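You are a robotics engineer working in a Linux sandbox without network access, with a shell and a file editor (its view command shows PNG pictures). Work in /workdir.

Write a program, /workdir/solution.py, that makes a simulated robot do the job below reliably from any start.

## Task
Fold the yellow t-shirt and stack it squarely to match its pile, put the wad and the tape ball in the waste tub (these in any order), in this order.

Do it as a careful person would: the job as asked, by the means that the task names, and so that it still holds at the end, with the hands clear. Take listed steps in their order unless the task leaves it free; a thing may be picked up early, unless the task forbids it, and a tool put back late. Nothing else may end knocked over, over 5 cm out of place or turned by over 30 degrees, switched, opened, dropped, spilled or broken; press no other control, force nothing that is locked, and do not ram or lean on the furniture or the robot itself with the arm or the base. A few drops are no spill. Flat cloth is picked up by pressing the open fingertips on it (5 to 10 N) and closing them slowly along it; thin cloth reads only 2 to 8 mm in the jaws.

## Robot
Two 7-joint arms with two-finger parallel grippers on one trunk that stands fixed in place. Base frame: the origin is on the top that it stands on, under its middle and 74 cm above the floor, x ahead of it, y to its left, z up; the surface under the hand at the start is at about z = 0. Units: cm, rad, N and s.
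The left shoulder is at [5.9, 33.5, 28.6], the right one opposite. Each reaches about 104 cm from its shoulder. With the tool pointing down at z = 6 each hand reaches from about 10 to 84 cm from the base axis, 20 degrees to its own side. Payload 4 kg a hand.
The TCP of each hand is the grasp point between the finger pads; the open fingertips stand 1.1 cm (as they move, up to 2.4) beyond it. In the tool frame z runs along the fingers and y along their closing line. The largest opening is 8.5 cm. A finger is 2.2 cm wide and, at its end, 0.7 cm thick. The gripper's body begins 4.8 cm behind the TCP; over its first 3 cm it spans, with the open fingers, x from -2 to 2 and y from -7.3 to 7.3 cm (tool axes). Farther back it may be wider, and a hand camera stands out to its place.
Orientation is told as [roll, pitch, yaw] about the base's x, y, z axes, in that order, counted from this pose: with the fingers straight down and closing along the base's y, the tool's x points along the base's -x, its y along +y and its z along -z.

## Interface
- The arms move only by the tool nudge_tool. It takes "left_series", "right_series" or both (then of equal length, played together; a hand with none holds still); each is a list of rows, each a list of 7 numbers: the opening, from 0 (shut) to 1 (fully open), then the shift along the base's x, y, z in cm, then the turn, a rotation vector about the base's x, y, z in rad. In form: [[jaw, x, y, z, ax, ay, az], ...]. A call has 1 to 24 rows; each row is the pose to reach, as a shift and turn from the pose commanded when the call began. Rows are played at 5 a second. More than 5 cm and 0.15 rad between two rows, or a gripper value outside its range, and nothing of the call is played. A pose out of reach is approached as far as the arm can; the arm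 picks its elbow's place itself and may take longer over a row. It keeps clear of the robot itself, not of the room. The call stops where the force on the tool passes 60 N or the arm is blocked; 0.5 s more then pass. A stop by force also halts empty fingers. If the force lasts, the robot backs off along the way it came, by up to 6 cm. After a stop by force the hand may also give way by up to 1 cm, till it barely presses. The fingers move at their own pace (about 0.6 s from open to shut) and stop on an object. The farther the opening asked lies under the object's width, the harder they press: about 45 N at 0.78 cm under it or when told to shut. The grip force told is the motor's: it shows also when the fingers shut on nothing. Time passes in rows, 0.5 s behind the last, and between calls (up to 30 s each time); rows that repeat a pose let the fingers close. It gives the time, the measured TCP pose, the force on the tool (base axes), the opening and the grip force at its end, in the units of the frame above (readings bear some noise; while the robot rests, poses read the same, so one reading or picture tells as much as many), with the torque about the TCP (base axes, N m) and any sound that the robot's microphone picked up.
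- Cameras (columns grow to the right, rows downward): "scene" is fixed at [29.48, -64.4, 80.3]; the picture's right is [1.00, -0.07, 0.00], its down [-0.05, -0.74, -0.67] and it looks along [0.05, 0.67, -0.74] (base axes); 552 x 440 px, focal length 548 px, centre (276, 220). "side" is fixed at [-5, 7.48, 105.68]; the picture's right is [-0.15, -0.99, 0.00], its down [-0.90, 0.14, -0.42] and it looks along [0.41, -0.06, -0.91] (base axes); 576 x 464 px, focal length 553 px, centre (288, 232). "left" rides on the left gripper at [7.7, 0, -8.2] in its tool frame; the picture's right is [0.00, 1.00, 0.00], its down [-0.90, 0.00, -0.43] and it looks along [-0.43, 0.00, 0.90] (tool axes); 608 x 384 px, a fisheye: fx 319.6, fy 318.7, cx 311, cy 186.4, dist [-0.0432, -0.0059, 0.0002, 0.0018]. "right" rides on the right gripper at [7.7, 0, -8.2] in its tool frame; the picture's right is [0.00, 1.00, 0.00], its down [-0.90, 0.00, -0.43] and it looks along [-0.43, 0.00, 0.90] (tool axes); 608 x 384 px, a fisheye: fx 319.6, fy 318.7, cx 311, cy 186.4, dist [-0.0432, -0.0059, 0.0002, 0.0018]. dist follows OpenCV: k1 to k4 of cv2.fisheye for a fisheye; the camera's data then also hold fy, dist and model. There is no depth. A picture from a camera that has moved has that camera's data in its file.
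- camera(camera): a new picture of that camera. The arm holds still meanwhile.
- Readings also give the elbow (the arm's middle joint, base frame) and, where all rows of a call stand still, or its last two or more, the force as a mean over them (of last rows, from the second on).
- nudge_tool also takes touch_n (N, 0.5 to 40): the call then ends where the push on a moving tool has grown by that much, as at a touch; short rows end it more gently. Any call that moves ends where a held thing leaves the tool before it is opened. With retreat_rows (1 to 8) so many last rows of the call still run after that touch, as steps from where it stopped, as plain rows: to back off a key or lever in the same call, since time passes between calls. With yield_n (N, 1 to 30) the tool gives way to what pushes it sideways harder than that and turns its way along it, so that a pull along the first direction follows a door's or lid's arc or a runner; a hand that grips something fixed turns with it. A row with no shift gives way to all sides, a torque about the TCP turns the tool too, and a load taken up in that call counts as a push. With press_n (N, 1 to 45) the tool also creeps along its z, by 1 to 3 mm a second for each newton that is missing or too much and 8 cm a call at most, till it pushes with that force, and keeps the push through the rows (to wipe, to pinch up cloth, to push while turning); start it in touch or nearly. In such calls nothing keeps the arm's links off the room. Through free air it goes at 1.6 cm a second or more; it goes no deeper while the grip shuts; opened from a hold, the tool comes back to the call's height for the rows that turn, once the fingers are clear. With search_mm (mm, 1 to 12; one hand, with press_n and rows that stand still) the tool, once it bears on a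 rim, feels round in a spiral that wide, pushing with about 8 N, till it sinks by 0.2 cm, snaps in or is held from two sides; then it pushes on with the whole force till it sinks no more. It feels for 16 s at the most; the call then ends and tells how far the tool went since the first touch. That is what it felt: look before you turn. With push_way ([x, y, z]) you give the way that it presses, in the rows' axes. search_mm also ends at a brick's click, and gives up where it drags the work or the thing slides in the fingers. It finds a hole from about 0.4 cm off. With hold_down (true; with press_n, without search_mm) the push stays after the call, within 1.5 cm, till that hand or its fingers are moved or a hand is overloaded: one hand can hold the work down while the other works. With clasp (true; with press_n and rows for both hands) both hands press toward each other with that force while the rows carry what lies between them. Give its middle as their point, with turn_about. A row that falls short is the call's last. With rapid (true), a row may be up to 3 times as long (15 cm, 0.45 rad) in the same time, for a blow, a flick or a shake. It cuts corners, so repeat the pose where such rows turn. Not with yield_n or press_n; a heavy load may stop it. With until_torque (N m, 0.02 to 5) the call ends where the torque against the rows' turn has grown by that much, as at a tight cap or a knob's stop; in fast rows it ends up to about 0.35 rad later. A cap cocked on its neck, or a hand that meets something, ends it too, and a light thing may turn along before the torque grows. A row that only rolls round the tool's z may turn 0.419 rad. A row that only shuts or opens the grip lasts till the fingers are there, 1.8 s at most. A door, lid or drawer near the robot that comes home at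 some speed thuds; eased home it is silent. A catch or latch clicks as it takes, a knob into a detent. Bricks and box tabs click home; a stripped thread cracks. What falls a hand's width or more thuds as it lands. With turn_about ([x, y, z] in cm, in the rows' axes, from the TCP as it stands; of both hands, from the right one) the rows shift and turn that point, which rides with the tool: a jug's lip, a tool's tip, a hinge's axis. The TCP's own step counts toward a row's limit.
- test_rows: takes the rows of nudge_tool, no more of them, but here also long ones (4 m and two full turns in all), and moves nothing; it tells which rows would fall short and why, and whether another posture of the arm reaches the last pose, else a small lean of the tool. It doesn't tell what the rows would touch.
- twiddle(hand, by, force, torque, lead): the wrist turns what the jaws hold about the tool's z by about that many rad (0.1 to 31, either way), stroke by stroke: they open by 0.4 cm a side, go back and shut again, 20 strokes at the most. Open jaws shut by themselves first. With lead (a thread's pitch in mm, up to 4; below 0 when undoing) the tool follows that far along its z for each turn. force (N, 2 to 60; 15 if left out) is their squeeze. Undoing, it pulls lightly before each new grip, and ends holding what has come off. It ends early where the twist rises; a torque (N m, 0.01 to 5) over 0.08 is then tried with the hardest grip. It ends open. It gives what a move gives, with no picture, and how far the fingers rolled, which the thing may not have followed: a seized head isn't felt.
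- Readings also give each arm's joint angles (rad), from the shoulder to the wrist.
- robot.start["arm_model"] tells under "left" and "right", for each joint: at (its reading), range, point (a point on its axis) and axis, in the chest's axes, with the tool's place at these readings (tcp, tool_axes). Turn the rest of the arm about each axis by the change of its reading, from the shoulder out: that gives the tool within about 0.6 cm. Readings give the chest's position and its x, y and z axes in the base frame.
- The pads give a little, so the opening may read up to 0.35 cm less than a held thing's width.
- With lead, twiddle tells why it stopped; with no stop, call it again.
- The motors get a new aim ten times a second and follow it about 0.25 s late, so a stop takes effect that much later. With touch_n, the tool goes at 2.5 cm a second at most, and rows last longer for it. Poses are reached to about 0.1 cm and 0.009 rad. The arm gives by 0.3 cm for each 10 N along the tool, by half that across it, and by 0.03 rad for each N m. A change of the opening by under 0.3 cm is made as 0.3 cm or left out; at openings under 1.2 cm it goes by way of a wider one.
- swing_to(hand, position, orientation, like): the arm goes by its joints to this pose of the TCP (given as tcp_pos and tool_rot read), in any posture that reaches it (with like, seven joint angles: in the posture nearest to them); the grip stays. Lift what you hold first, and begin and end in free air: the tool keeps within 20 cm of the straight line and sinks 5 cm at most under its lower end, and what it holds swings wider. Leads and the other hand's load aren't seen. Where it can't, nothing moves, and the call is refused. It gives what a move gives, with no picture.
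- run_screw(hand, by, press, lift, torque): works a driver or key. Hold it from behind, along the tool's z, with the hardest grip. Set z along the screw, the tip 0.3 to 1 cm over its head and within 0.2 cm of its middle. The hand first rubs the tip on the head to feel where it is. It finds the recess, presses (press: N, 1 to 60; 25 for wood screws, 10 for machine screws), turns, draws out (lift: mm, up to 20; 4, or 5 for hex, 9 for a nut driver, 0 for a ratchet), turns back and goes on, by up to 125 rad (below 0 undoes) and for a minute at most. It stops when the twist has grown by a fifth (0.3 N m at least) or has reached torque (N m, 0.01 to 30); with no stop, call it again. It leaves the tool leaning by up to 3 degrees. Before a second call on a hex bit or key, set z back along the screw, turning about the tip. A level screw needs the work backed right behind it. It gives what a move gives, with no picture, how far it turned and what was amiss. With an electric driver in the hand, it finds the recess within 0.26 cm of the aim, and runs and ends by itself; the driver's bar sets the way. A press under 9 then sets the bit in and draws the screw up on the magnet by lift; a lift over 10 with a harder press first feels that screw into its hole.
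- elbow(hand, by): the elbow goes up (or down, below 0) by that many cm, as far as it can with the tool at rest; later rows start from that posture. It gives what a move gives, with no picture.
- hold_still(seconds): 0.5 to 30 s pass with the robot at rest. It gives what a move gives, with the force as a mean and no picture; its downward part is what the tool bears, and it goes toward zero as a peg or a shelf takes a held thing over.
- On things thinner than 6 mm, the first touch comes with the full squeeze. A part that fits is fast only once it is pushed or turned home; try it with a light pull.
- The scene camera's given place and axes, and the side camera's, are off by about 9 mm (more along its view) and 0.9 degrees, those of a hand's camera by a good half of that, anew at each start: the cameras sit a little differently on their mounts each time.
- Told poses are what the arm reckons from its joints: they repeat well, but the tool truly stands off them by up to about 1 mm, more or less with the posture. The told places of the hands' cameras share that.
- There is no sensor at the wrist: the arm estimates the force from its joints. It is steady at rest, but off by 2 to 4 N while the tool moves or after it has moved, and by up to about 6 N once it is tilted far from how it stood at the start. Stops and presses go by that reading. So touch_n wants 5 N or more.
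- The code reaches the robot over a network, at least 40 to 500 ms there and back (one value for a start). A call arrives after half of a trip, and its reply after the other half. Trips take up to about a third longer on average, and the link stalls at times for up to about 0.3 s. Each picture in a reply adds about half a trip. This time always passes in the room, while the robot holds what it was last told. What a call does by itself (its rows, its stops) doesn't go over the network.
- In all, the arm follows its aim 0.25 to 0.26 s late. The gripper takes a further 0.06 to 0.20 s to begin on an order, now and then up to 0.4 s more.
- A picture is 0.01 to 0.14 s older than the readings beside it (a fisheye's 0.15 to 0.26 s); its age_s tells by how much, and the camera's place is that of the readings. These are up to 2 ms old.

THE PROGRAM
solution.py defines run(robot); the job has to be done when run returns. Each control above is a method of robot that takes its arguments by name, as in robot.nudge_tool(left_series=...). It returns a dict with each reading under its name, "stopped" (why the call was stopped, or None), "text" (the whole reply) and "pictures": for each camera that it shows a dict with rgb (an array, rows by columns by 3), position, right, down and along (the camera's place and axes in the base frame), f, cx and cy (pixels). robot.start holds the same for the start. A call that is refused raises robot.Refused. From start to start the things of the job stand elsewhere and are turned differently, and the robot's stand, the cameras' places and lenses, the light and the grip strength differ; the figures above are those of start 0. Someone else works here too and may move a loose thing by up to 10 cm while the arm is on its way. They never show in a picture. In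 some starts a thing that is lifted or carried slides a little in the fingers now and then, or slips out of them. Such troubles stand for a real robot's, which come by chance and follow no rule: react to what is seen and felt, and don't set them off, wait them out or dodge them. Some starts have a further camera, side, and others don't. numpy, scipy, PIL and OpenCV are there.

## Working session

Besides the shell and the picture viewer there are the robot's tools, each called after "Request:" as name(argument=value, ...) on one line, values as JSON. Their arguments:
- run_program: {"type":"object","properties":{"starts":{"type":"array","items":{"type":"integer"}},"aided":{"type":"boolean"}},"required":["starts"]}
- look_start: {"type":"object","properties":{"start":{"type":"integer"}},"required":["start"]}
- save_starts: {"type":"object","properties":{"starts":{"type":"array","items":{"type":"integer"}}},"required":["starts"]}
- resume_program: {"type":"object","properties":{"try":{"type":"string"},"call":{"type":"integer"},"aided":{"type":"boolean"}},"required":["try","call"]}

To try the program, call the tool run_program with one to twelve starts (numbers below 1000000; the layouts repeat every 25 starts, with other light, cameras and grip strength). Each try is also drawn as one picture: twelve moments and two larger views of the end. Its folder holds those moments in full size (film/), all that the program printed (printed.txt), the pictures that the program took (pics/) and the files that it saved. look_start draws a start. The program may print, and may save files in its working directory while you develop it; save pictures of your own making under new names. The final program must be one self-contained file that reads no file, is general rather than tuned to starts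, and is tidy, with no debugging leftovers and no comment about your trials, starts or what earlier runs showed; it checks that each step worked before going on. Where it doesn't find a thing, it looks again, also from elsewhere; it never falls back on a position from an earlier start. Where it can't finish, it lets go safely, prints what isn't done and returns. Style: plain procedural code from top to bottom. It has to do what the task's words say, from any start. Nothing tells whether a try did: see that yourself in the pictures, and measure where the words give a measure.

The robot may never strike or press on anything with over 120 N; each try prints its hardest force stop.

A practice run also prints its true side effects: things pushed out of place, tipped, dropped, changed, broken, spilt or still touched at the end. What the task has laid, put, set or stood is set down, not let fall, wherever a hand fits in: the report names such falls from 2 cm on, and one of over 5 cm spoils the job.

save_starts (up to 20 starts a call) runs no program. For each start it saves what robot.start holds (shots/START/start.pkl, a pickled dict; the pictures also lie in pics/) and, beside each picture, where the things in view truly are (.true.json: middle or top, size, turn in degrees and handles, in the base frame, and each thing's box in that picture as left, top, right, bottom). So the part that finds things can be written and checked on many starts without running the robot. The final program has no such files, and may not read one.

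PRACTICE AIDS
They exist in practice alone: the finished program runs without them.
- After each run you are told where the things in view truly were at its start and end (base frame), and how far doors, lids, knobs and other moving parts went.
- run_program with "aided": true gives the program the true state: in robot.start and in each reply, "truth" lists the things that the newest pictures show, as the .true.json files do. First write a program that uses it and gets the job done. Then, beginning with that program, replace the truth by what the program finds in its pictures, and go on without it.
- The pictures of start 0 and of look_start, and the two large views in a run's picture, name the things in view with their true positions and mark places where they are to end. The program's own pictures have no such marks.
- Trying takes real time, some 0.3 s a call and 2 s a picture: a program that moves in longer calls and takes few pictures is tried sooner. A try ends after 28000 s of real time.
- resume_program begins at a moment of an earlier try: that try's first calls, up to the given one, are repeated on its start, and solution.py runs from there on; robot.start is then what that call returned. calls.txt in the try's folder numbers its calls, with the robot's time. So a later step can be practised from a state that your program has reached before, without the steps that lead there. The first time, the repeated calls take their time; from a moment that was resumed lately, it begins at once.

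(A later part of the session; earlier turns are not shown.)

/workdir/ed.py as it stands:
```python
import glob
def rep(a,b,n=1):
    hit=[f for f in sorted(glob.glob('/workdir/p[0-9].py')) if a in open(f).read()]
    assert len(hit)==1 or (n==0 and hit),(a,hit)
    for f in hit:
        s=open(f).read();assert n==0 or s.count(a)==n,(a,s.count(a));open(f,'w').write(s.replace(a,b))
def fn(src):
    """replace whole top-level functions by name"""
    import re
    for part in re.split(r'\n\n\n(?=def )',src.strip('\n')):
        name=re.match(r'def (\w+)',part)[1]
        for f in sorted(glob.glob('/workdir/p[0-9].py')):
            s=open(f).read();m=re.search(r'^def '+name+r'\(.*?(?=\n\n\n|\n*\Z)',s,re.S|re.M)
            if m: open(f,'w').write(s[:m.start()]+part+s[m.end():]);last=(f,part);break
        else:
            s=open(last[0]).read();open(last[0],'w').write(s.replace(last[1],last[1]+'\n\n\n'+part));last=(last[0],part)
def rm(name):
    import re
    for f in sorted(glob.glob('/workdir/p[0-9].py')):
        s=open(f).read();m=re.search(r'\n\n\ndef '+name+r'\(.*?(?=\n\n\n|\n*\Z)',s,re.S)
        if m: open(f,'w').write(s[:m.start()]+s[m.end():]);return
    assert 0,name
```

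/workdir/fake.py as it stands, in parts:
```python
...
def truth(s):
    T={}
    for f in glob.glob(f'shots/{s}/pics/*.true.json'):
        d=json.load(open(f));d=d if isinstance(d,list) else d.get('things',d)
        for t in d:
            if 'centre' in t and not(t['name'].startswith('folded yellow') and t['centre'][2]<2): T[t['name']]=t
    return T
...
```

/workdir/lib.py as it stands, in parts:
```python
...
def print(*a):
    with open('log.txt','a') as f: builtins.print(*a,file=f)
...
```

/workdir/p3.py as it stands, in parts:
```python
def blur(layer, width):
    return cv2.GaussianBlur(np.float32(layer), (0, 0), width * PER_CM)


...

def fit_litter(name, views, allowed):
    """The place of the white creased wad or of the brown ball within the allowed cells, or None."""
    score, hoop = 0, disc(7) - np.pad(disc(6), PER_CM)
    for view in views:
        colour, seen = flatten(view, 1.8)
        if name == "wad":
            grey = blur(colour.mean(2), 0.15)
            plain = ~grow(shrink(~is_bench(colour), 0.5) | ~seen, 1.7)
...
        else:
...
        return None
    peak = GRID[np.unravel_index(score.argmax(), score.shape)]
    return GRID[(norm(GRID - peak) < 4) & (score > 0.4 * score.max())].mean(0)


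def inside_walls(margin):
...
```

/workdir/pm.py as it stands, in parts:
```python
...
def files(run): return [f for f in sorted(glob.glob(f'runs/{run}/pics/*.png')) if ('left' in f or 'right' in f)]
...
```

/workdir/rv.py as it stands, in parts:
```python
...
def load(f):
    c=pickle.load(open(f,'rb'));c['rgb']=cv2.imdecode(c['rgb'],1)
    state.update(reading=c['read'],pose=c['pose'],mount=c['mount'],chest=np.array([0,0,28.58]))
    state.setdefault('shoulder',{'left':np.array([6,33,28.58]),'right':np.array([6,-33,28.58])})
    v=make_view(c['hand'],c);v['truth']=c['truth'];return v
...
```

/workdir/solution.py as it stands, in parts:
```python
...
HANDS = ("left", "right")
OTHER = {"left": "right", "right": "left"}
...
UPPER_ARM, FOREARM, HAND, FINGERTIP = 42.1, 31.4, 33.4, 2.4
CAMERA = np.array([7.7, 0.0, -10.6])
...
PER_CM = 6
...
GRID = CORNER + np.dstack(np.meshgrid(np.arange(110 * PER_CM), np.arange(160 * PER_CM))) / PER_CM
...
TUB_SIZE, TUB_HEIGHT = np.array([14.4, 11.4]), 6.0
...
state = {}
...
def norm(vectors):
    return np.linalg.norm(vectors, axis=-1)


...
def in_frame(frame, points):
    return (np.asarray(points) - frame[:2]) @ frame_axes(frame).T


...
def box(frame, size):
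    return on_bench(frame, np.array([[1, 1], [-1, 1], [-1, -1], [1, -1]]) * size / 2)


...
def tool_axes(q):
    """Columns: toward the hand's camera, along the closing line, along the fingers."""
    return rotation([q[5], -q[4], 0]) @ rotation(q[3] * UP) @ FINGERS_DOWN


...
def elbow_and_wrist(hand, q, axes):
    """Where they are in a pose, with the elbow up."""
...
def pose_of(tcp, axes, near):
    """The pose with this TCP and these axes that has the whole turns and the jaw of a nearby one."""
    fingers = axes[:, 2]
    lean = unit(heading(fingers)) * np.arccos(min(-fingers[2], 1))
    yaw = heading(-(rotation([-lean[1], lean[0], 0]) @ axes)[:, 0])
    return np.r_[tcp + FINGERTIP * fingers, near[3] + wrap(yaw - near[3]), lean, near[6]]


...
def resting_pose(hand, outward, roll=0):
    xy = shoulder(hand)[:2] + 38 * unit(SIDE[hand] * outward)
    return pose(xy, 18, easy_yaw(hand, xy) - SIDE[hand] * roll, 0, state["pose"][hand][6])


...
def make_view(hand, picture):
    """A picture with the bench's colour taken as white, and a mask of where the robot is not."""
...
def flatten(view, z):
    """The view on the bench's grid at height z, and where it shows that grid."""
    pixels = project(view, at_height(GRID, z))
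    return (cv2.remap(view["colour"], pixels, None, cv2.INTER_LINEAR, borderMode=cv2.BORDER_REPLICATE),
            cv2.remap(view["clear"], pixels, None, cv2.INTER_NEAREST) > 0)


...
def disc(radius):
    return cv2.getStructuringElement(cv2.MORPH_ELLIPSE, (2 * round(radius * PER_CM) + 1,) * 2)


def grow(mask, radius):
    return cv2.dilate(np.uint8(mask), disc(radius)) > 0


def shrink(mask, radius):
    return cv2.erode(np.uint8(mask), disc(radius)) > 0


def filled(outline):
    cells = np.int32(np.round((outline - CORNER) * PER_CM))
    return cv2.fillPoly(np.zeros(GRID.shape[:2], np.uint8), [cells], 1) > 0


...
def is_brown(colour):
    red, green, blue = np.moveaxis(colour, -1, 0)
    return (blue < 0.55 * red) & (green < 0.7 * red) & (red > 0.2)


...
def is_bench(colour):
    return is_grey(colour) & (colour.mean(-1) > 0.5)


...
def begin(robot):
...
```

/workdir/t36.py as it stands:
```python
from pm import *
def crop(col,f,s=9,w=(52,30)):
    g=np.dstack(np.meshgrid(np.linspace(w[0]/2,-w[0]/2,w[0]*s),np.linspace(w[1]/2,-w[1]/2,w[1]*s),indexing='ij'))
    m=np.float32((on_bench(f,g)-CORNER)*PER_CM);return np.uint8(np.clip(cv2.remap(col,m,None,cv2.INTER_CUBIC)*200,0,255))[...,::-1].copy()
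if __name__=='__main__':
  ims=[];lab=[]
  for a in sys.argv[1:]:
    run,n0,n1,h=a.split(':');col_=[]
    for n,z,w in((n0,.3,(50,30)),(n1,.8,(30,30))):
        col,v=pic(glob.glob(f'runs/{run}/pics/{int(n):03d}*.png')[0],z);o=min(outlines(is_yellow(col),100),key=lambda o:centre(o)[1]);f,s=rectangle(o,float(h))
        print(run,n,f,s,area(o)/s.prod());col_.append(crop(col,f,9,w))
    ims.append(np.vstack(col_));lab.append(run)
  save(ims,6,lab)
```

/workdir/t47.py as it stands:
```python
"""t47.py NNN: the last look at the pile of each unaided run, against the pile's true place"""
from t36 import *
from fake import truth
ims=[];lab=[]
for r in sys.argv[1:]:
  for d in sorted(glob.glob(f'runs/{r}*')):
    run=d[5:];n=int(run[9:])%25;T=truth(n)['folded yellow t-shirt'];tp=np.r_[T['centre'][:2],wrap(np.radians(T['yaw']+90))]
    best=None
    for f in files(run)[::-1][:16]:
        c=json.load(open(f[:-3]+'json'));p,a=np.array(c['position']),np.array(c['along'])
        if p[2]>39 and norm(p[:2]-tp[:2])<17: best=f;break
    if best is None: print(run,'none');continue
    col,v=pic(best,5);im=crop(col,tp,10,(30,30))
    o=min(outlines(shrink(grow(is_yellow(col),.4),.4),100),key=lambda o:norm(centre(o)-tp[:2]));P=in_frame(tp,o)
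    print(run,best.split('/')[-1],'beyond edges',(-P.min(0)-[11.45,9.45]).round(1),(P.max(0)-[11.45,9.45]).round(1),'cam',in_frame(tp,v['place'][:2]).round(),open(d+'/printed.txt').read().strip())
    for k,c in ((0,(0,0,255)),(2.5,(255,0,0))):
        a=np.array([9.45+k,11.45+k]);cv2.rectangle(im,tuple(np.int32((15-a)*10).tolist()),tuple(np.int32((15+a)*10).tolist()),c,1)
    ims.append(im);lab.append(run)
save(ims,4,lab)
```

```bash
cd /workdir && grep -n "spot" p3.py && python - <<'EOF'
from ed import *
fn('''
def fit_litter(name, views, allowed):
    """The place of the white creased wad or of the brown ball within the allowed cells, or None."""
    score, hoop = 0, disc(6) - np.pad(disc(5), PER_CM)
    for view in views:
        colour, seen = flatten(view, 1.8)
        if name == "wad":
            grey = blur(colour.mean(2), 0.15)
            plain = ~grow(shrink(~is_bench(colour), 0.5) | ~seen, 1.7)
            sign = blur(np.minimum(abs(grey - blur(grey, 0.5)) / 0.03, 1) * plain, 1.2)
        else:
            sign = blur(is_brown(colour), 1.2)
        # A lump stands out against all that is round it; an edge does not.
        spot = sign - cv2.dilate(sign, hoop)
        score = score + spot * ((spot > 0.15) & shrink(seen, 2) & allowed)
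    if score.max() < 0.25:
        return None
    peak = GRID[np.unravel_index(score.argmax(), score.shape)]
    return GRID[(norm(GRID - peak) < 4) & (score > 0.4 * score.max())].mean(0)
'''.replace("disc(6) - np.pad(disc(5), PER_CM)","disc(7) - np.pad(disc(6), PER_CM)"))
EOF
cat > t56.py <<'EOF'
"""litter pictures of unaided runs: new fit against the old one and the truth"""
from pm import *
from fake import truth
from multiprocessing import Pool
import importlib.util
sp=importlib.util.spec_from_file_location('old','bak/r050/solution.py');O=importlib.util.module_from_spec(sp);sp.loader.exec_module(O);O.state=state
def one(d):
    run=d[5:];F=files(run);n=int(run[9:])%25;T=truth(n);out=[]
    if len(F)<15: return out
    start=pickle.load(open(f'shots/{n}/start.pkl','rb'));begin(type('R',(),{'start':start}))
    tub=np.r_[T['waste tub']['centre'][:2],np.radians(T['waste tub']['yaw']+90)];R=in_frame(tub,GRID)
    ok=(R[...,0]<28)&(R[...,0]>-30)&(R[...,1]<6.7)&(R[...,1]>-85)&~filled(box(tub,TUB_SIZE+2))&(norm(GRID[:,:,None]-[[6,33],[6,-33],[0,0]]).min(2)>12)
    for i,k,r in((-8,'wad',25),(-7,'wad',14),(-4,'tape ball',25),(-3,'tape ball',14),(-4,'wad',25)):
        f=F[i];h='left' if 'left' in f else 'right';c={**json.load(open(f[:-3]+'json')),'rgb':cv2.imread(f)[...,::-1]}
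        A=np.array([c['right'],c['down'],c['along']]).T@np.array([[0,1,0],[-.902,0,-.431],[-.431,0,.902]]);tip=np.array(c['position'])-A@CAMERA
        state['pose'][h]=q=pose_of(tip-FINGERTIP*A[:,2],A,state['pose'][h]);state['pose'][OTHER[h]]=resting_pose(OTHER[h],.3)
        state['reading']={g+'_elbow':elbow_and_wrist(g,state['pose'][g],tool_axes(state['pose'][g]))[0] for g in HANDS}
        v=make_view(h,c);t=np.array(T[k]['centre'][:2]);a=ok&(norm(GRID-t)<r)
        e=lambda p:'None' if p is None else str((p-t).round(1))
        out.append(f"{e(fit_litter(k,[v],a))}/{e(O.fit_litter(k,[v],a))}")
    return run[9:]+' '+' | '.join(out)
with Pool(6) as p: print(*p.map(one,[d for r in sys.argv[1:] for d in sorted(glob.glob(f'runs/{r}*'))]),sep='\n')
EOF
python t56.py 049 050
```

```text
79:        spot = blur(sign, 1.2) - 1.5 * blur(sign, 4)
80:        score = score + spot * ((spot > 0.08) & shrink(seen, 2) & allowed)
300 [ 0.  -0.5]/[ 0.  -0.5] | [ 0.1 -0.5]/[ 0.1 -0.4] | [ 0.2 -0.4]/[ 0.2 -0.5] | [ 0.2 -0.4]/[ 0.3 -0.4] | None/None
301 [-0.1  0.5]/[-0.2  0.5] | [-0.1  0.4]/[-0.2  0.4] | [-0.2  0.3]/[-0.2  0.3] | [-0.1  0.3]/[-0.1  0.3] | None/None
302 [-0.5  0.2]/[-0.4  0.1] | [-0.6 -0. ]/[-0.6 -0.1] | [-0.7 -0.1]/[-0.7 -0.2] | [-0.7 -0. ]/[-0.7 -0.2] | None/None
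303 [-0.4  0.2]/[-0.3  0.2] | [-0.5  0.2]/[-0.5  0.2] | [-0.2  0.1]/[-0.2  0.2] | [-0.2  0.3]/[-0.2  0.3] | None/[-14.2  19.7]
304 [-0.2  0.4]/[-0.2  0.3] | [-0.3  0.2]/[-0.3  0.3] | [-0.2  0.2]/[-0.1  0.1] | [-0.2  0.2]/[-0.2  0.2] | None/None
306 [-0.2  0.2]/[-0.2  0.2] | [0.1 0.4]/[0.1 0.4] | [0.1 0.5]/[0.  0.6] | [0.1 0.4]/[0.1 0.5] | None/None
309 [-0.4 -0.2]/[-0.3 -0.2] | [-0.4 -0.1]/[-0.3 -0.1] | [-0.4  0. ]/[-0.4 -0.1] | [-0.4 -0.1]/[-0.3 -0.2] | None/None
311 [-0.1 -0.1]/[-0.1 -0.1] | [-0.1  0.1]/[-0.2  0.1] | [-0.2 -0.1]/[-0.2 -0.1] | [-0.2 -0.2]/[-0.2 -0.1] | None/None
312 [ 0.  -0.9]/[ 0.1 -0.9] | [0.2 0.1]/[0.3 0. ] | [-0.  -0.8]/[-0.  -0.7] | [0.2 0.3]/[0.2 0.3] | None/None
316 [0.4 0.1]/[0.3 0.1] | [0.1 0.2]/[-0.   0.3] | [0.4 0.3]/[0.4 0.2] | [0.1 0.3]/[0.2 0.2] | None/None
317 [0.1 0.4]/[0.1 0.4] | [0.2 0.4]/[0.2 0.4] | [-0.2  0.3]/[-0.1  0.2] | [0.  0.3]/[0.1 0.2] | None/None
318 [ 0.3 -0.2]/[ 0.3 -0.2] | [ 0.  -0.3]/[ 0.  -0.4] | [ 0.1 -0.1]/[ 0.  -0.2] | [ 0.  -0.4]/[ 0.  -0.6] | None/[-0.4 16.2]
405 [0.1 0. ]/[ 0.2 -0.1] | [ 0.2 -0.1]/[ 0.1 -0. ] | [0.3 0.1]/[0.4 0.2] | [0.3 0.1]/[0.4 0.1] | None/None
407 [-0.3  0.5]/[-0.4  0.5] | [-0.3  0.3]/[-0.2  0.3] | [-0.1  0.5]/[-0.   0.4] | [-0.2  0.3]/[-0.1  0.3] | None/None
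408 [0.5 0.3]/[0.5 0.4] | [0.1 0.5]/[0.2 0.5] | [0.4 0.5]/[0.5 0.5] | [0.2 0.6]/[0.2 0.6] | None/None
[]
413 [0.5 0.4]/[0.6 0.4] | [0.2 0.7]/[0.4 0.7] | [2.2 1.1]/[2.3 1.2] | [1.9 1.2]/[1.9 1.3] | None/None
414 [0.4 0.8]/[0.4 0.9] | [0.2 0.8]/[0.3 0.8] | [0.4 0.6]/[0.4 0.7] | [0.3 0.6]/[0.3 0.7] | None/None
415 [-0.3  0.1]/[-0.4  0.2] | [-0.4  0.2]/[-0.5  0.2] | [-0.2  0.1]/[-0.2 -0. ] | [-0.3 -0.1]/[-0.3 -0.1] | None/None
419 [0.3 0.4]/[0.3 0.4] | [0.1 0.4]/[0.1 0.4] | [0.1 0.2]/[0.2 0. ] | [0.  0.1]/[0.1 0. ] | None/None
420 [ 1.2 -0.2]/[ 1.2 -0.3] | [1.  0.1]/[1.1 0.1] | [1.5 0.1]/[ 1.4 -0. ] | [1.3 0.1]/[1.3 0.1] | None/None
421 [-0.6  0.2]/[-0.6  0.1] | [-0.7 -0.2]/[-0.7 -0.2] | [-0.4  0.1]/[-0.4  0. ] | [-0.5 -0.1]/[-0.4 -0.2] | None/None
423 [0.2 0.6]/[0.2 0.6] | [0.2 0.6]/[0.3 0.6] | [0.1 0.2]/[0.  0.3] | [-0.   0.2]/[-0.1  0.2] | None/[-13.2   3.9]
424 [-0.2  0. ]/[-0.2  0. ] | [-0.1 -0.3]/[-0.2 -0.3] | [-0.2 -0. ]/[-0.1 -0. ] | [-0. -0.]/[-0. -0.] | None/None
```

```bash
cd /workdir && python -c "import dv" && cp main.py solution.py && awk 'length>117' solution.py; mkdir -p bak/r051 && cp p?.py solution.py bak/r051/ && python -m pyflakes solution.py 2>&1 | head
```

```text
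python3.13: No module named pyflakes
```

Request:
run_program(starts=[510,508,522,513,520,519,502,516,518,523,507,512])

```text
start 510: the program ran to its end; ended at 596 s after 146 calls; force stops 0; side effects: none; picture: runs/052_start510/film.png
truly, at the start (base frame, cm): yellow t-shirt middle [44.5, -24.7, 3.2], its own corners (two of the hem, then the upper outer ends) [[36.6, -25.7, 0.1], [43.8, -24.4, 0.1], [50.2, -34.2, 0.1], [38.5, -17.4, 0.1]], the middle of its top edge [53.0, -26.3, 0.5], 21% lying open; wad middle [46.5, 18.3, 1.8], turned 84.0 degrees; waste tub top [38.0, 47.7, 0.4], turned -90.0 degrees; tape ball middle [50.2, 25.9, 1.7], turned -23.0 degrees; waste tub middle [38.0, 47.7, 3.0], turned -90.0 degrees; folded yellow t-shirt middle [27.7, 17.0, 3.1], turned -67.0 degrees; folded yellow t-shirt middle [27.4, 17.2, 1.0], turned -69.0 degrees; returned parcel middle [72.6, -13.0, 3.8], turned -89.0 degrees; returned parcel middle [72.6, 42.0, 5.0], turned -88.0 degrees
truly, at the end (base frame, cm): yellow t-shirt middle [26.8, 16.5, 5.6], its own corners (two of the hem, then the upper outer ends) [[32.3, 23.3, 5.3], [34.6, 14.8, 5.7], [28.2, 13.7, 6.1], [27.0, 22.0, 5.6]], the middle of its top edge [38.0, 21.3, 4.3], 29% lying open; wad middle [38.9, 50.2, 2.2], turned -6.0 degrees; waste tub top [38.0, 47.7, 0.4], turned -90.0 degrees; tape ball middle [37.8, 45.6, 2.1], turned -116.0 degrees; waste tub middle [38.0, 47.7, 3.0], turned -90.0 degrees; green shorts middle [30.0, -59.2, 4.0], its own corners (two of the hem, then the upper outer ends) [[35.7, -77.6, 3.3], [37.3, -75.8, 4.2], [45.3, -64.5, 3.3], [45.3, -65.5, 4.3]], the middle of its top edge [46.1, -46.5, 4.9], 33% lying open; returned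 parcel middle [72.6, -40.0, 2.8], turned -88.0 degrees; folded yellow t-shirt middle [27.6, 17.0, 3.1], turned -67.0 degrees; folded green shorts middle [32.4, -61.9, 2.4], turned -89.0 degrees; folded green shorts middle [30.4, -62.2, 0.8], turned -91.0 degrees; folded yellow t-shirt middle [27.4, 17.2, 1.0], turned -69.0 degrees; returned parcel middle [72.6, -13.0, 3.8], turned -89.0 degrees; returned parcel middle [72.6, 42.0, 5.0], turned -88.0 degrees

start 508: the program ran to its end; ended at 541 s after 144 calls; force stops 0; side effects: none; picture: runs/052_start508/film.png
truly, at the start (base frame, cm): yellow t-shirt middle [38.6, -34.3, 3.2], its own corners (two of the hem, then the upper outer ends) [[30.8, -35.7, 0.1], [37.9, -34.1, 0.1], [44.6, -43.6, 0.1], [32.2, -27.3, 0.1]], the middle of its top edge [47.2, -35.6, 0.5], 21% lying open; wad middle [47.3, 10.3, 1.8], turned -165.0 degrees; waste tub top [38.0, 37.7, 0.4], turned -90.0 degrees; tape ball middle [59.7, 18.8, 1.7], turned 20.0 degrees; folded yellow t-shirt middle [21.4, 11.7, 3.1], turned -105.0 degrees; folded yellow t-shirt middle [21.2, 11.9, 1.0], turned -107.0 degrees; waste tub middle [38.0, 37.7, 3.0], turned -90.0 degrees; returned parcel middle [72.6, 5.0, 3.0], turned -91.0 degrees; returned parcel middle [72.6, -23.0, 3.8], turned -89.0 degrees
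truly, at the end (base frame, cm): yellow t-shirt middle [20.9, 11.7, 5.5], its own corners (two of the hem, then the upper outer ends) [[31.0, 13.6, 4.7], [27.9, 4.7, 4.8], [20.2, 8.9, 5.5], [23.8, 14.9, 5.4]], the middle of its top edge [32.4, 8.6, 4.2], 28% lying open; wad middle [38.7, 40.4, 2.2], turned 101.0 degrees; waste tub top [38.0, 37.7, 0.4], turned -90.0 degrees; tape ball middle [37.7, 35.5, 2.1], turned -68.0 degrees; waste tub middle [38.0, 37.7, 3.0], turned -90.0 degrees; returned parcel middle [72.6, -23.0, 3.8], turned -89.0 degrees; folded yellow t-shirt middle [21.4, 11.7, 3.1], turned -105.0 degrees; folded yellow t-shirt middle [21.2, 11.9, 1.0], turned -107.0 degrees; returned parcel middle [72.6, -50.0, 2.8], turned -88.0 degrees; green shorts middle [30.1, -69.2, 4.0], its own corners (two of the hem, then the upper outer ends) [[35.8, -87.6, 3.3], [37.3, -85.8, 4.2], [45.4, -74.4, 3.3], [45.3, -75.5, 4.3]], the middle of its top edge [46.1, -56.5, 4.9], 33% lying open; folded green shorts middle [32.4, -71.9, 2.4], turned -89.0 degrees; folded green shorts middle [30.5, -72.2, 0.8], turned -91.0 degrees

start 522: the program ran to its end; ended at 609 s after 147 calls; force stops 0; side effects: none; picture: runs/052_start522/film.png
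truly, at the start (base frame, cm): yellow t-shirt middle [34.4, -18.8, 3.2], its own corners (two of the hem, then the upper outer ends) [[26.5, -19.2, 0.1], [33.7, -18.4, 0.1], [39.3, -28.7, 0.1], [28.9, -11.1, 0.1]], the middle of its top edge [42.8, -21.0, 0.5], 21% lying open; wad middle [56.3, 22.1, 1.8], turned 22.0 degrees; waste tub top [38.0, 52.7, 0.4], turned -90.0 degrees; tape ball middle [60.2, 34.3, 1.7], turned -128.0 degrees; waste tub middle [38.0, 52.7, 3.0], turned -90.0 degrees; folded yellow t-shirt middle [28.7, 33.0, 3.1], turned -83.0 degrees; returned parcel middle [72.6, -8.0, 3.8], turned -89.0 degrees; folded yellow t-shirt middle [28.7, 33.8, 1.0], turned -85.0 degrees; returned parcel middle [72.6, 47.0, 5.0], turned -88.0 degrees; returned parcel middle [72.6, 20.0, 3.0], turned -91.0 degrees
truly, at the end (base frame, cm): yellow t-shirt middle [27.8, 32.9, 5.6], its own corners (two of the hem, then the upper outer ends) [[34.4, 35.7, 5.1], [35.9, 27.8, 5.3], [29.1, 31.2, 5.8], [28.8, 37.2, 6.0]], the middle of its top edge [40.2, 34.6, 4.1], 28% lying open; wad middle [38.2, 55.7, 2.2], turned -90.0 degrees; waste tub top [38.0, 52.7, 0.4], turned -90.0 degrees; tape ball middle [37.2, 50.6, 2.1], turned 133.0 degrees; waste tub middle [38.0, 52.7, 3.0], turned -90.0 degrees; folded yellow t-shirt middle [28.7, 33.0, 3.1], turned -83.0 degrees; folded yellow t-shirt middle [28.7, 33.8, 1.0], turned -85.0 degrees; green shorts middle [30.0, -54.2, 4.0], its own corners (two of the hem, then the upper outer ends) [[35.7, -72.6, 3.3], [37.3, -70.8, 4.2], [45.3, -59.5, 3.3], [45.3, -60.5, 4.3]], the middle of its top edge [46.1, -41.5, 4.9], 33% lying open; folded green shorts middle [32.4, -56.9, 2.4], turned -89.0 degrees; folded green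 shorts middle [30.4, -57.2, 0.8], turned -91.0 degrees; returned parcel middle [72.6, -35.0, 2.8], turned -88.0 degrees; returned parcel middle [72.6, -8.0, 3.8], turned -89.0 degrees; returned parcel middle [72.6, 47.0, 5.0], turned -88.0 degrees; returned parcel middle [72.6, -62.0, 5.5], turned -91.0 degrees

start 513: the program ran to its end; ended at 678 s after 164 calls; force stops 0; side effects: none; picture: runs/052_start513/film.png
truly, at the start (base frame, cm): yellow t-shirt middle [9.3, -12.2, 3.2], its own corners (two of the hem, then the upper outer ends) [[3.4, -6.9, 0.1], [9.1, -11.5, 0.1], [5.7, -22.7, 0.1], [11.0, -2.9, 0.1]], the middle of its top edge [13.5, -19.8, 0.5], 21% lying open; wad middle [42.3, 15.0, 1.8], turned -69.0 degrees; waste tub top [57.1, 38.7, 0.4], turned -135.0 degrees; tape ball middle [48.6, 0.7, 1.7], turned 28.0 degrees; folded yellow t-shirt middle [31.0, 33.1, 3.1], turned -138.0 degrees; folded yellow t-shirt middle [30.9, 33.2, 1.0], turned -141.0 degrees; returned parcel middle [38.6, -28.7, 3.8], turned -134.0 degrees; returned parcel middle [58.4, -8.9, 3.0], turned -136.0 degrees; waste tub middle [57.1, 38.7, 3.0], turned -135.0 degrees
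truly, at the end (base frame, cm): yellow t-shirt middle [30.7, 33.1, 5.5], its own corners (two of the hem, then the upper outer ends) [[41.1, 30.0, 4.6], [29.3, 22.1, 4.9], [27.5, 26.4, 6.3], [36.8, 30.7, 5.8]], the middle of its top edge [38.2, 23.9, 4.2], 30% lying open; wad middle [59.2, 39.9, 2.2], turned -157.0 degrees; waste tub top [57.1, 38.7, 0.4], turned -135.0 degrees; tape ball middle [55.4, 37.1, 2.1], turned -57.0 degrees; returned parcel middle [38.6, -28.7, 3.8], turned -134.0 degrees; waste tub middle [57.1, 38.7, 3.0], turned -135.0 degrees; returned parcel middle [58.4, -8.9, 3.0], turned -136.0 degrees; folded yellow t-shirt middle [31.0, 33.1, 3.1], turned -138.0 degrees; folded yellow t-shirt middle [30.9, 33.2, 1.0], turned -141.0 degrees; returned parcel middle [77.5, 10.2, 5.0], turned -133.0 degrees; returned parcel middle [19.5, -47.8, 2.8], turned -133.0 degrees

start 520: the program ran to its end; ended at 579 s after 144 calls; force stops 0; side effects: none; picture: runs/052_start520/film.png
truly, at the start (base frame, cm): yellow t-shirt middle [30.0, -23.7, 3.2], its own corners (two of the hem, then the upper outer ends) [[22.2, -24.9, 0.1], [29.3, -23.5, 0.1], [35.8, -33.2, 0.1], [23.9, -16.6, 0.1]], the middle of its top edge [38.6, -25.3, 0.5], 20% lying open; wad middle [48.1, 18.4, 1.8], turned 43.0 degrees; waste tub top [33.0, 47.7, 0.4], turned -90.0 degrees; tape ball middle [40.1, 32.7, 1.7], turned -175.0 degrees; returned parcel middle [67.6, 42.0, 5.0], turned -88.0 degrees; waste tub middle [33.0, 47.7, 3.0], turned -90.0 degrees; folded yellow t-shirt middle [25.6, 16.4, 3.1], turned -79.0 degrees; folded yellow t-shirt middle [25.6, 17.3, 1.0], turned -82.0 degrees; returned parcel middle [67.6, 15.0, 3.0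], turned -91.0 degrees; returned parcel middle [67.6, -13.0, 3.8], turned -89.0 degrees
truly, at the end (base frame, cm): yellow t-shirt middle [25.2, 16.4, 5.5], its own corners (two of the hem, then the upper outer ends) [[32.0, 24.6, 4.6], [34.1, 10.4, 4.9], [30.9, 12.6, 6.0], [28.1, 23.6, 5.3]], the middle of its top edge [37.3, 17.7, 3.9], 29% lying open; wad middle [33.3, 50.9, 2.2], turned -47.0 degrees; waste tub top [33.0, 47.7, 0.4], turned -90.0 degrees; tape ball middle [32.6, 45.2, 2.1], turned 93.0 degrees; waste tub middle [33.0, 47.7, 3.0], turned -90.0 degrees; returned parcel middle [67.6, -40.0, 2.8], turned -88.0 degrees; folded yellow t-shirt middle [25.6, 16.4, 3.1], turned -79.0 degrees; returned parcel middle [67.6, -13.0, 3.8], turned -89.0 degrees; green shorts middle [25.1, -59.2, 4.0], its own corners (two of the hem, then the upper outer ends) [[30.8, -77.6, 3.3], [32.3, -75.8, 4.2], [40.4, -64.4, 3.3], [40.3, -65.5, 4.3]], the middle of its top edge [41.1, -46.5, 4.9], 33% lying open; folded yellow t-shirt middle [25.6, 17.3, 1.0], turned -82.0 degrees; folded green shorts middle [27.4, -61.9, 2.4], turned -89.0 degrees; folded green shorts middle [25.5, -62.2, 0.8], turned -91.0 degrees; returned parcel middle [67.6, 42.0, 5.0], turned -88.0 degrees; returned parcel middle [67.6, -67.0, 5.5], turned -91.0 degrees

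start 519: the program ran to its end; ended at 581 s after 146 calls; force stops 0; side effects: none; picture: runs/052_start519/film.png
truly, at the start (base frame, cm): yellow t-shirt middle [42.4, -27.9, 3.2], its own corners (two of the hem, then the upper outer ends) [[34.6, -28.6, 0.1], [41.8, -27.5, 0.1], [47.8, -37.6, 0.1], [36.7, -20.4, 0.1]], the middle of its top edge [50.9, -29.8, 0.5], 21% lying open; wad middle [58.3, 23.2, 1.8], turned -110.0 degrees; waste tub top [38.0, 42.7, 0.4], turned -90.0 degrees; tape ball middle [49.2, 22.8, 1.7], turned 156.0 degrees; folded yellow t-shirt middle [30.0, 19.3, 3.1], turned -108.0 degrees; waste tub middle [38.0, 42.7, 3.0], turned -90.0 degrees; folded yellow t-shirt middle [29.9, 19.9, 1.0], turned -111.0 degrees; returned parcel middle [72.6, -18.0, 3.8], turned -89.0 degrees; returned parcel middle [72.6, 37.0, 5.0], turned -88.0 degrees; returned parcel middle [72.6, 10.0, 3.0], turned -91.0 degrees
truly, at the end (base frame, cm): yellow t-shirt middle [29.5, 20.0, 5.5], its own corners (two of the hem, then the upper outer ends) [[39.9, 22.4, 4.7], [35.6, 11.2, 5.2], [31.4, 15.2, 6.3], [33.0, 22.6, 5.9]], the middle of its top edge [40.8, 16.8, 4.3], 28% lying open; wad middle [38.7, 45.7, 2.2], turned 170.0 degrees; waste tub top [38.0, 42.7, 0.4], turned -90.0 degrees; tape ball middle [37.7, 41.0, 2.1], turned 69.0 degrees; waste tub middle [38.0, 42.7, 3.0], turned -90.0 degrees; folded yellow t-shirt middle [29.9, 19.8, 3.1], turned -106.0 degrees; folded yellow t-shirt middle [29.9, 20.0, 1.0], turned -110.0 degrees; returned parcel middle [72.6, -45.0, 2.8], turned -88.0 degrees; returned parcel middle [72.6, -18.0, 3.8], turned -89.0 degrees; green shorts middle [30.0, -64.2, 4.0], its own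 corners (two of the hem, then the upper outer ends) [[35.7, -82.6, 3.3], [37.3, -80.8, 4.2], [45.3, -69.5, 3.3], [45.3, -70.5, 4.3]], the middle of its top edge [46.1, -51.5, 4.9], 33% lying open; returned parcel middle [72.6, 37.0, 5.0], turned -88.0 degrees; folded green shorts middle [32.4, -66.9, 2.4], turned -89.0 degrees; folded green shorts middle [30.4, -67.2, 0.8], turned -91.0 degrees

start 502: the program ran to its end; ended at 614 s after 146 calls; force stops 0; side effects: none; picture: runs/052_start502/film.png
truly, at the start (base frame, cm): yellow t-shirt middle [40.2, -19.0, 3.2], its own corners (two of the hem, then the upper outer ends) [[32.3, -19.1, 0.1], [39.6, -18.6, 0.1], [44.8, -29.1, 0.1], [35.0, -11.1, 0.1]], the middle of its top edge [48.5, -21.6, 0.5], 21% lying open; wad middle [53.9, 27.0, 1.8], turned 176.0 degrees; waste tub top [38.0, 52.7, 0.4], turned -90.0 degrees; tape ball middle [48.9, 39.9, 1.7], turned 150.0 degrees; waste tub middle [38.0, 52.7, 3.0], turned -90.0 degrees; folded yellow t-shirt middle [28.6, 31.7, 3.1], turned -67.0 degrees; folded yellow t-shirt middle [28.3, 31.9, 1.0], turned -70.0 degrees; returned parcel middle [72.6, 47.0, 5.0], turned -88.0 degrees
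truly, at the end (base frame, cm): yellow t-shirt middle [27.6, 31.2, 5.5], its own corners (two of the hem, then the upper outer ends) [[34.2, 39.1, 5.2], [38.4, 29.5, 4.9], [31.3, 27.6, 5.9], [27.2, 34.3, 5.3]], the middle of its top edge [37.9, 36.3, 4.3], 29% lying open; wad middle [38.4, 55.4, 2.2], turned 83.0 degrees; waste tub top [38.0, 52.7, 0.4], turned -90.0 degrees; tape ball middle [37.6, 50.3, 2.1], turned 59.0 degrees; waste tub middle [38.0, 52.7, 3.0], turned -90.0 degrees; folded yellow t-shirt middle [28.6, 31.7, 3.1], turned -68.0 degrees; green shorts middle [30.0, -54.2, 4.0], its own corners (two of the hem, then the upper outer ends) [[35.7, -72.6, 3.3], [37.3, -70.8, 4.2], [45.3, -59.5, 3.3], [45.3, -60.5, 4.3]], the middle of its top edge [46.1, -41.5, 4.9], 33% lying open; folded yellow t-shirt middle [28.3, 31.9, 1.0], turned -70.0 degrees; folded green shorts middle [32.4, -56.9, 2.4], turned -89.0 degrees; folded green shorts middle [30.4, -57.2, 0.8], turned -91.0 degrees; returned parcel middle [72.6, -35.0, 2.8], turned -88.0 degrees; returned parcel middle [72.6, -8.0, 3.8], turned -89.0 degrees; returned parcel middle [72.6, 47.0, 5.0], turned -88.0 degrees; returned parcel middle [72.6, -62.0, 5.5], turned -91.0 degrees

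start 516: the program ran to its end; ended at 612 s after 146 calls; force stops 0; side effects: none; picture: runs/052_start516/film.png
truly, at the start (base frame, cm): yellow t-shirt middle [34.4, -34.3, 3.2], its own corners (two of the hem, then the upper outer ends) [[26.5, -35.2, 0.1], [33.7, -34.0, 0.1], [40.0, -43.8, 0.1], [28.4, -26.9, 0.1]], the middle of its top edge [42.9, -36.0, 0.5], 20% lying open; wad middle [52.4, 2.5, 1.8], turned 148.0 degrees; waste tub top [33.0, 37.7, 0.4], turned -90.0 degrees; tape ball middle [55.0, 20.8, 1.7], turned 157.0 degrees; returned parcel middle [67.6, -23.0, 3.8], turned -89.0 degrees; returned parcel middle [67.6, 32.0, 5.0], turned -88.0 degrees; returned parcel middle [67.6, 5.0, 3.0], turned -91.0 degrees; folded yellow t-shirt middle [27.5, 16.7, 3.1], turned -113.0 degrees; folded yellow t-shirt middle [27.3, 17.5, 1.0], turned -115.0 degrees; waste tub middle [33.0, 37.7, 3.0], turned -90.0 degrees; returned parcel middle [67.6, -50.0, 2.8], turned -88.0 degrees
truly, at the end (base frame, cm): yellow t-shirt middle [27.3, 16.8, 5.5], its own corners (two of the hem, then the upper outer ends) [[36.2, 18.2, 4.8], [32.4, 9.4, 5.1], [27.4, 14.8, 5.7], [33.5, 19.3, 6.1]], the middle of its top edge [38.3, 11.7, 3.8], 29% lying open; wad middle [33.7, 40.6, 2.2], turned 56.0 degrees; waste tub top [33.0, 37.7, 0.4], turned -90.0 degrees; tape ball middle [32.5, 35.7, 2.1], turned 64.0 degrees; waste tub middle [33.0, 37.7, 3.0], turned -90.0 degrees; folded yellow t-shirt middle [27.5, 16.7, 3.1], turned -113.0 degrees; folded yellow t-shirt middle [27.3, 17.5, 1.0], turned -115.0 degrees; returned parcel middle [67.6, -23.0, 3.8], turned -89.0 degrees; returned parcel middle [67.6, -50.0, 2.8], turned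 -88.0 degrees; returned parcel middle [67.6, 32.0, 5.0], turned -88.0 degrees; green shorts middle [25.0, -69.2, 4.0], its own corners (two of the hem, then the upper outer ends) [[30.7, -87.6, 3.3], [32.3, -85.8, 4.2], [40.3, -74.4, 3.3], [40.3, -75.5, 4.3]], the middle of its top edge [41.1, -56.5, 4.9], 33% lying open

start 518: the program ran to its end; ended at 923 s after 217 calls; force stops 0; side effects: none; picture: runs/052_start518/film.png
truly, at the start (base frame, cm): yellow t-shirt middle [9.1, -13.4, 3.2], its own corners (two of the hem, then the upper outer ends) [[3.3, -8.0, 0.1], [8.9, -12.7, 0.1], [5.2, -23.8, 0.1], [11.0, -4.2, 0.1]], the middle of its top edge [13.2, -21.1, 0.5], 20% lying open; wad middle [47.8, 20.5, 1.8], turned 116.0 degrees; waste tub top [57.1, 38.7, 0.4], turned -135.0 degrees; tape ball middle [58.5, 10.4, 1.7], turned -163.0 degrees; waste tub middle [57.1, 38.7, 3.0], turned -135.0 degrees; folded yellow t-shirt middle [30.6, 34.5, 3.1], turned -118.0 degrees; folded yellow t-shirt middle [31.0, 35.2, 1.0], turned -120.0 degrees; returned parcel middle [58.4, -8.9, 3.0], turned -136.0 degrees; returned parcel middle [38.6, -28.7, 3.8], turned -134.0 degrees
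truly, at the end (base frame, cm): yellow t-shirt middle [29.8, 34.3, 5.6], its own corners (two of the hem, then the upper outer ends) [[40.5, 34.7, 4.8], [30.3, 27.0, 5.8], [33.8, 29.5, 4.6], [34.1, 35.9, 5.7]], the middle of its top edge [40.5, 28.0, 3.7], 31% lying open; wad middle [59.3, 40.1, 2.2], turned 31.0 degrees; waste tub top [57.1, 38.7, 0.4], turned -135.0 degrees; tape ball middle [55.3, 37.6, 2.1], turned 108.0 degrees; returned parcel middle [38.6, -28.7, 3.8], turned -134.0 degrees; waste tub middle [57.1, 38.7, 3.0], turned -135.0 degrees; returned parcel middle [58.4, -8.9, 3.0], turned -136.0 degrees; folded yellow t-shirt middle [30.6, 34.5, 3.1], turned -118.0 degrees; folded yellow t-shirt middle [31.0, 35.2, 1.0], turned -120.0 degrees; returned parcel middle [77.5, 10.2, 5.0], turned -133.0 degrees; returned parcel middle [19.5, -47.8, 2.8], turned -133.0 degrees

start 523: the program ran to its end; ended at 626 s after 146 calls; force stops 0; side effects: none; picture: runs/052_start523/film.png
truly, at the start (base frame, cm): yellow t-shirt middle [41.8, -28.4, 3.2], its own corners (two of the hem, then the upper outer ends) [[33.9, -28.9, 0.1], [41.1, -28.0, 0.1], [46.8, -38.2, 0.1], [36.3, -20.7, 0.1]], the middle of its top edge [50.2, -30.6, 0.5], 20% lying open; wad middle [48.8, 28.2, 1.8], turned -17.0 degrees; waste tub top [38.0, 42.7, 0.4], turned -90.0 degrees; tape ball middle [52.8, 17.6, 1.7], turned 91.0 degrees; waste tub middle [38.0, 42.7, 3.0], turned -90.0 degrees; folded yellow t-shirt middle [26.4, 18.4, 3.1], turned -82.0 degrees; returned parcel middle [72.6, -18.0, 3.8], turned -89.0 degrees; folded yellow t-shirt middle [26.4, 19.2, 1.0], turned -85.0 degrees; returned parcel middle [72.6, 37.0, 5.0],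 turned -88.0 degrees; returned parcel middle [72.6, 10.0, 3.0], turned -91.0 degrees
truly, at the end (base frame, cm): yellow t-shirt middle [25.7, 18.7, 5.5], its own corners (two of the hem, then the upper outer ends) [[35.0, 23.5, 4.6], [34.8, 16.5, 4.8], [28.5, 16.3, 5.3], [26.2, 24.7, 5.6]], the middle of its top edge [37.0, 20.3, 4.3], 27% lying open; wad middle [38.3, 45.4, 2.2], turned -98.0 degrees; waste tub top [38.0, 42.7, 0.4], turned -90.0 degrees; tape ball middle [37.6, 40.6, 2.1], turned 6.0 degrees; waste tub middle [38.0, 42.7, 3.0], turned -90.0 degrees; folded yellow t-shirt middle [26.4, 18.4, 3.1], turned -82.0 degrees; folded yellow t-shirt middle [26.4, 19.2, 1.0], turned -85.0 degrees; returned parcel middle [72.6, -45.0, 2.8], turned -88.0 degrees; returned parcel middle [72.6, -18.0, 3.8], turned -89.0 degrees; green shorts middle [30.0, -64.2, 4.0], its own corners (two of the hem, then the upper outer ends) [[35.7, -82.6, 3.3], [37.3, -80.8, 4.2], [45.3, -69.5, 3.3], [45.3, -70.5, 4.3]], the middle of its top edge [46.1, -51.5, 4.9], 33% lying open; returned parcel middle [72.6, 37.0, 5.0], turned -88.0 degrees; folded green shorts middle [32.4, -66.9, 2.4], turned -89.0 degrees; folded green shorts middle [30.4, -67.2, 0.8], turned -91.0 degrees

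start 507: the program ran to its end; ended at 599 s after 150 calls; force stops 0; side effects: none; picture: runs/052_start507/film.png
truly, at the start (base frame, cm): yellow t-shirt middle [31.7, -29.6, 3.2], its own corners (two of the hem, then the upper outer ends) [[23.9, -30.8, 0.1], [31.0, -29.4, 0.1], [37.5, -39.1, 0.1], [25.6, -22.5, 0.1]], the middle of its top edge [40.3, -31.2, 0.5], 21% lying open; wad middle [57.9, 23.5, 1.8], turned 177.0 degrees; waste tub top [38.0, 42.7, 0.4], turned -90.0 degrees; tape ball middle [48.4, 12.9, 1.7], turned -97.0 degrees; folded yellow t-shirt middle [27.1, 20.3, 3.1], turned -90.0 degrees; folded yellow t-shirt middle [26.9, 20.6, 1.0], turned -92.0 degrees; returned parcel middle [72.6, -18.0, 3.8], turned -89.0 degrees; waste tub middle [38.0, 42.7, 3.0], turned -90.0 degrees
truly, at the end (base frame, cm): yellow t-shirt middle [26.1, 20.5, 5.6], its own corners (two of the hem, then the upper outer ends) [[34.6, 26.1, 5.2], [35.1, 17.2, 4.7], [27.1, 15.5, 5.8], [30.5, 23.4, 5.3]], the middle of its top edge [37.3, 21.6, 4.3], 28% lying open; wad middle [38.5, 45.8, 2.2], turned 84.0 degrees; waste tub top [38.1, 42.7, 0.4], turned -90.0 degrees; tape ball middle [37.5, 40.5, 2.1], turned -164.0 degrees; waste tub middle [38.1, 42.7, 3.0], turned -90.0 degrees; folded yellow t-shirt middle [26.8, 20.8, 3.1], turned -88.0 degrees; folded yellow t-shirt middle [26.8, 20.8, 1.0], turned -92.0 degrees; returned parcel middle [72.6, -45.0, 2.8], turned -88.0 degrees; returned parcel middle [72.6, -18.0, 3.8], turned -89.0 degrees; green shorts middle [30.1, -64.2, 4.0], its own corners (two of the hem, then the upper outer ends) [[35.8, -82.6, 3.3], [37.3, -80.8, 4.2], [45.4, -69.4, 3.3], [45.3, -70.5, 4.3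]], the middle of its top edge [46.1, -51.5, 4.9], 33% lying open; returned parcel middle [72.6, 37.0, 5.0], turned -88.0 degrees; folded green shorts middle [32.4, -66.9, 2.4], turned -89.0 degrees; folded green shorts middle [30.5, -67.2, 0.8], turned -91.0 degrees

start 512: the program ran to its end; ended at 762 s after 192 calls; force stops 0; side effects: none; picture: runs/052_start512/film.png
truly, at the start (base frame, cm): yellow t-shirt middle [9.7, -13.9, 3.2], its own corners (two of the hem, then the upper outer ends) [[4.0, -8.3, 0.1], [9.5, -13.1, 0.1], [5.7, -24.2, 0.1], [11.7, -4.6, 0.1]], the middle of its top edge [13.6, -21.6, 0.5], 21% lying open; wad middle [44.6, 10.9, 1.8], turned 140.0 degrees; waste tub top [57.1, 38.7, 0.4], turned -135.0 degrees; tape ball middle [56.5, 21.5, 1.7], turned 14.0 degrees; returned parcel middle [58.4, -8.9, 3.0], turned -136.0 degrees; returned parcel middle [38.6, -28.7, 3.8], turned -134.0 degrees; waste tub middle [57.1, 38.7, 3.0], turned -135.0 degrees; folded yellow t-shirt middle [33.3, 32.7, 3.1], turned -111.0 degrees; folded yellow t-shirt middle [33.2, 33.0, 1.0], turned -113.0 degrees; returned parcel middle [77.5, 10.2, 5.0], turned -133.0 degrees
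truly, at the end (base frame, cm): yellow t-shirt middle [33.2, 32.4, 5.5], its own corners (two of the hem, then the upper outer ends) [[44.0, 34.9, 4.8], [38.0, 24.8, 5.3], [34.3, 26.3, 5.7], [36.6, 35.7, 5.3]], the middle of its top edge [44.1, 27.5, 3.4], 30% lying open; wad middle [59.1, 40.3, 2.2], turned 40.0 degrees; waste tub top [57.1, 38.7, 0.4], turned -135.0 degrees; tape ball middle [55.4, 37.4, 2.1], turned -81.0 degrees; returned parcel middle [38.6, -28.7, 3.8], turned -134.0 degrees; waste tub middle [57.1, 38.7, 3.0], turned -135.0 degrees; returned parcel middle [58.4, -8.9, 3.0], turned -136.0 degrees; folded yellow t-shirt middle [33.3, 32.7, 3.1], turned -111.0 degrees; folded yellow t-shirt middle [33.2, 33.0, 1.0], turned -113.0 degrees; returned parcel middle [77.5, 10.2, 5.0], turned -133.0 degrees; returned parcel middle [19.5, -47.8, 2.8], turned -133.0 degrees
```

```bash
cd /workdir && python t47.py 052
```

```text
052_start502 141_left.png beyond edges [0.3 0.3] [-0.4  0.5] cam [-4. 10.] 
052_start507 148_left.png beyond edges [-0.2 -0.5] [0.4 1.1] cam [-0.  0.] 
052_start508 140_left.png beyond edges [ 0.1 -0.3] [0.3 0.2] cam [-0. -0.] 
052_start510 143_left.png beyond edges [0.9 0.3] [-0.1 -0.3] cam [ 3. 10.] 
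052_start512 182_left.png beyond edges [-0.6  2.1] [ 1.7 -0.3] cam [-4. 10.] 
052_start513 152_left.png beyond edges [-0.8  0.5] [1.8 1.3] cam [0. 0.] 
052_start516 139_left.png beyond edges [0.1 0.1] [0.8 0.4] cam [ -2. -10.] 
052_start518 211_left.png beyond edges [0.1 0.8] [0.9 0.4] cam [ -2. -10.] 
052_start519 140_left.png beyond edges [-0.4 -0.8] [0.6 0.4] cam [ 2. 11.] 
052_start520 140_left.png beyond edges [-0.6 -0.7] [0.6 1.3] cam [-0. -0.] 
052_start522 142_left.png beyond edges [-0.3 -0.7] [1.1 0.1] cam [-0.  0.] 
052_start523 142_left.png beyond edges [-0.  -0.6] [0.5 0.2] cam [-0.  0.] 
```

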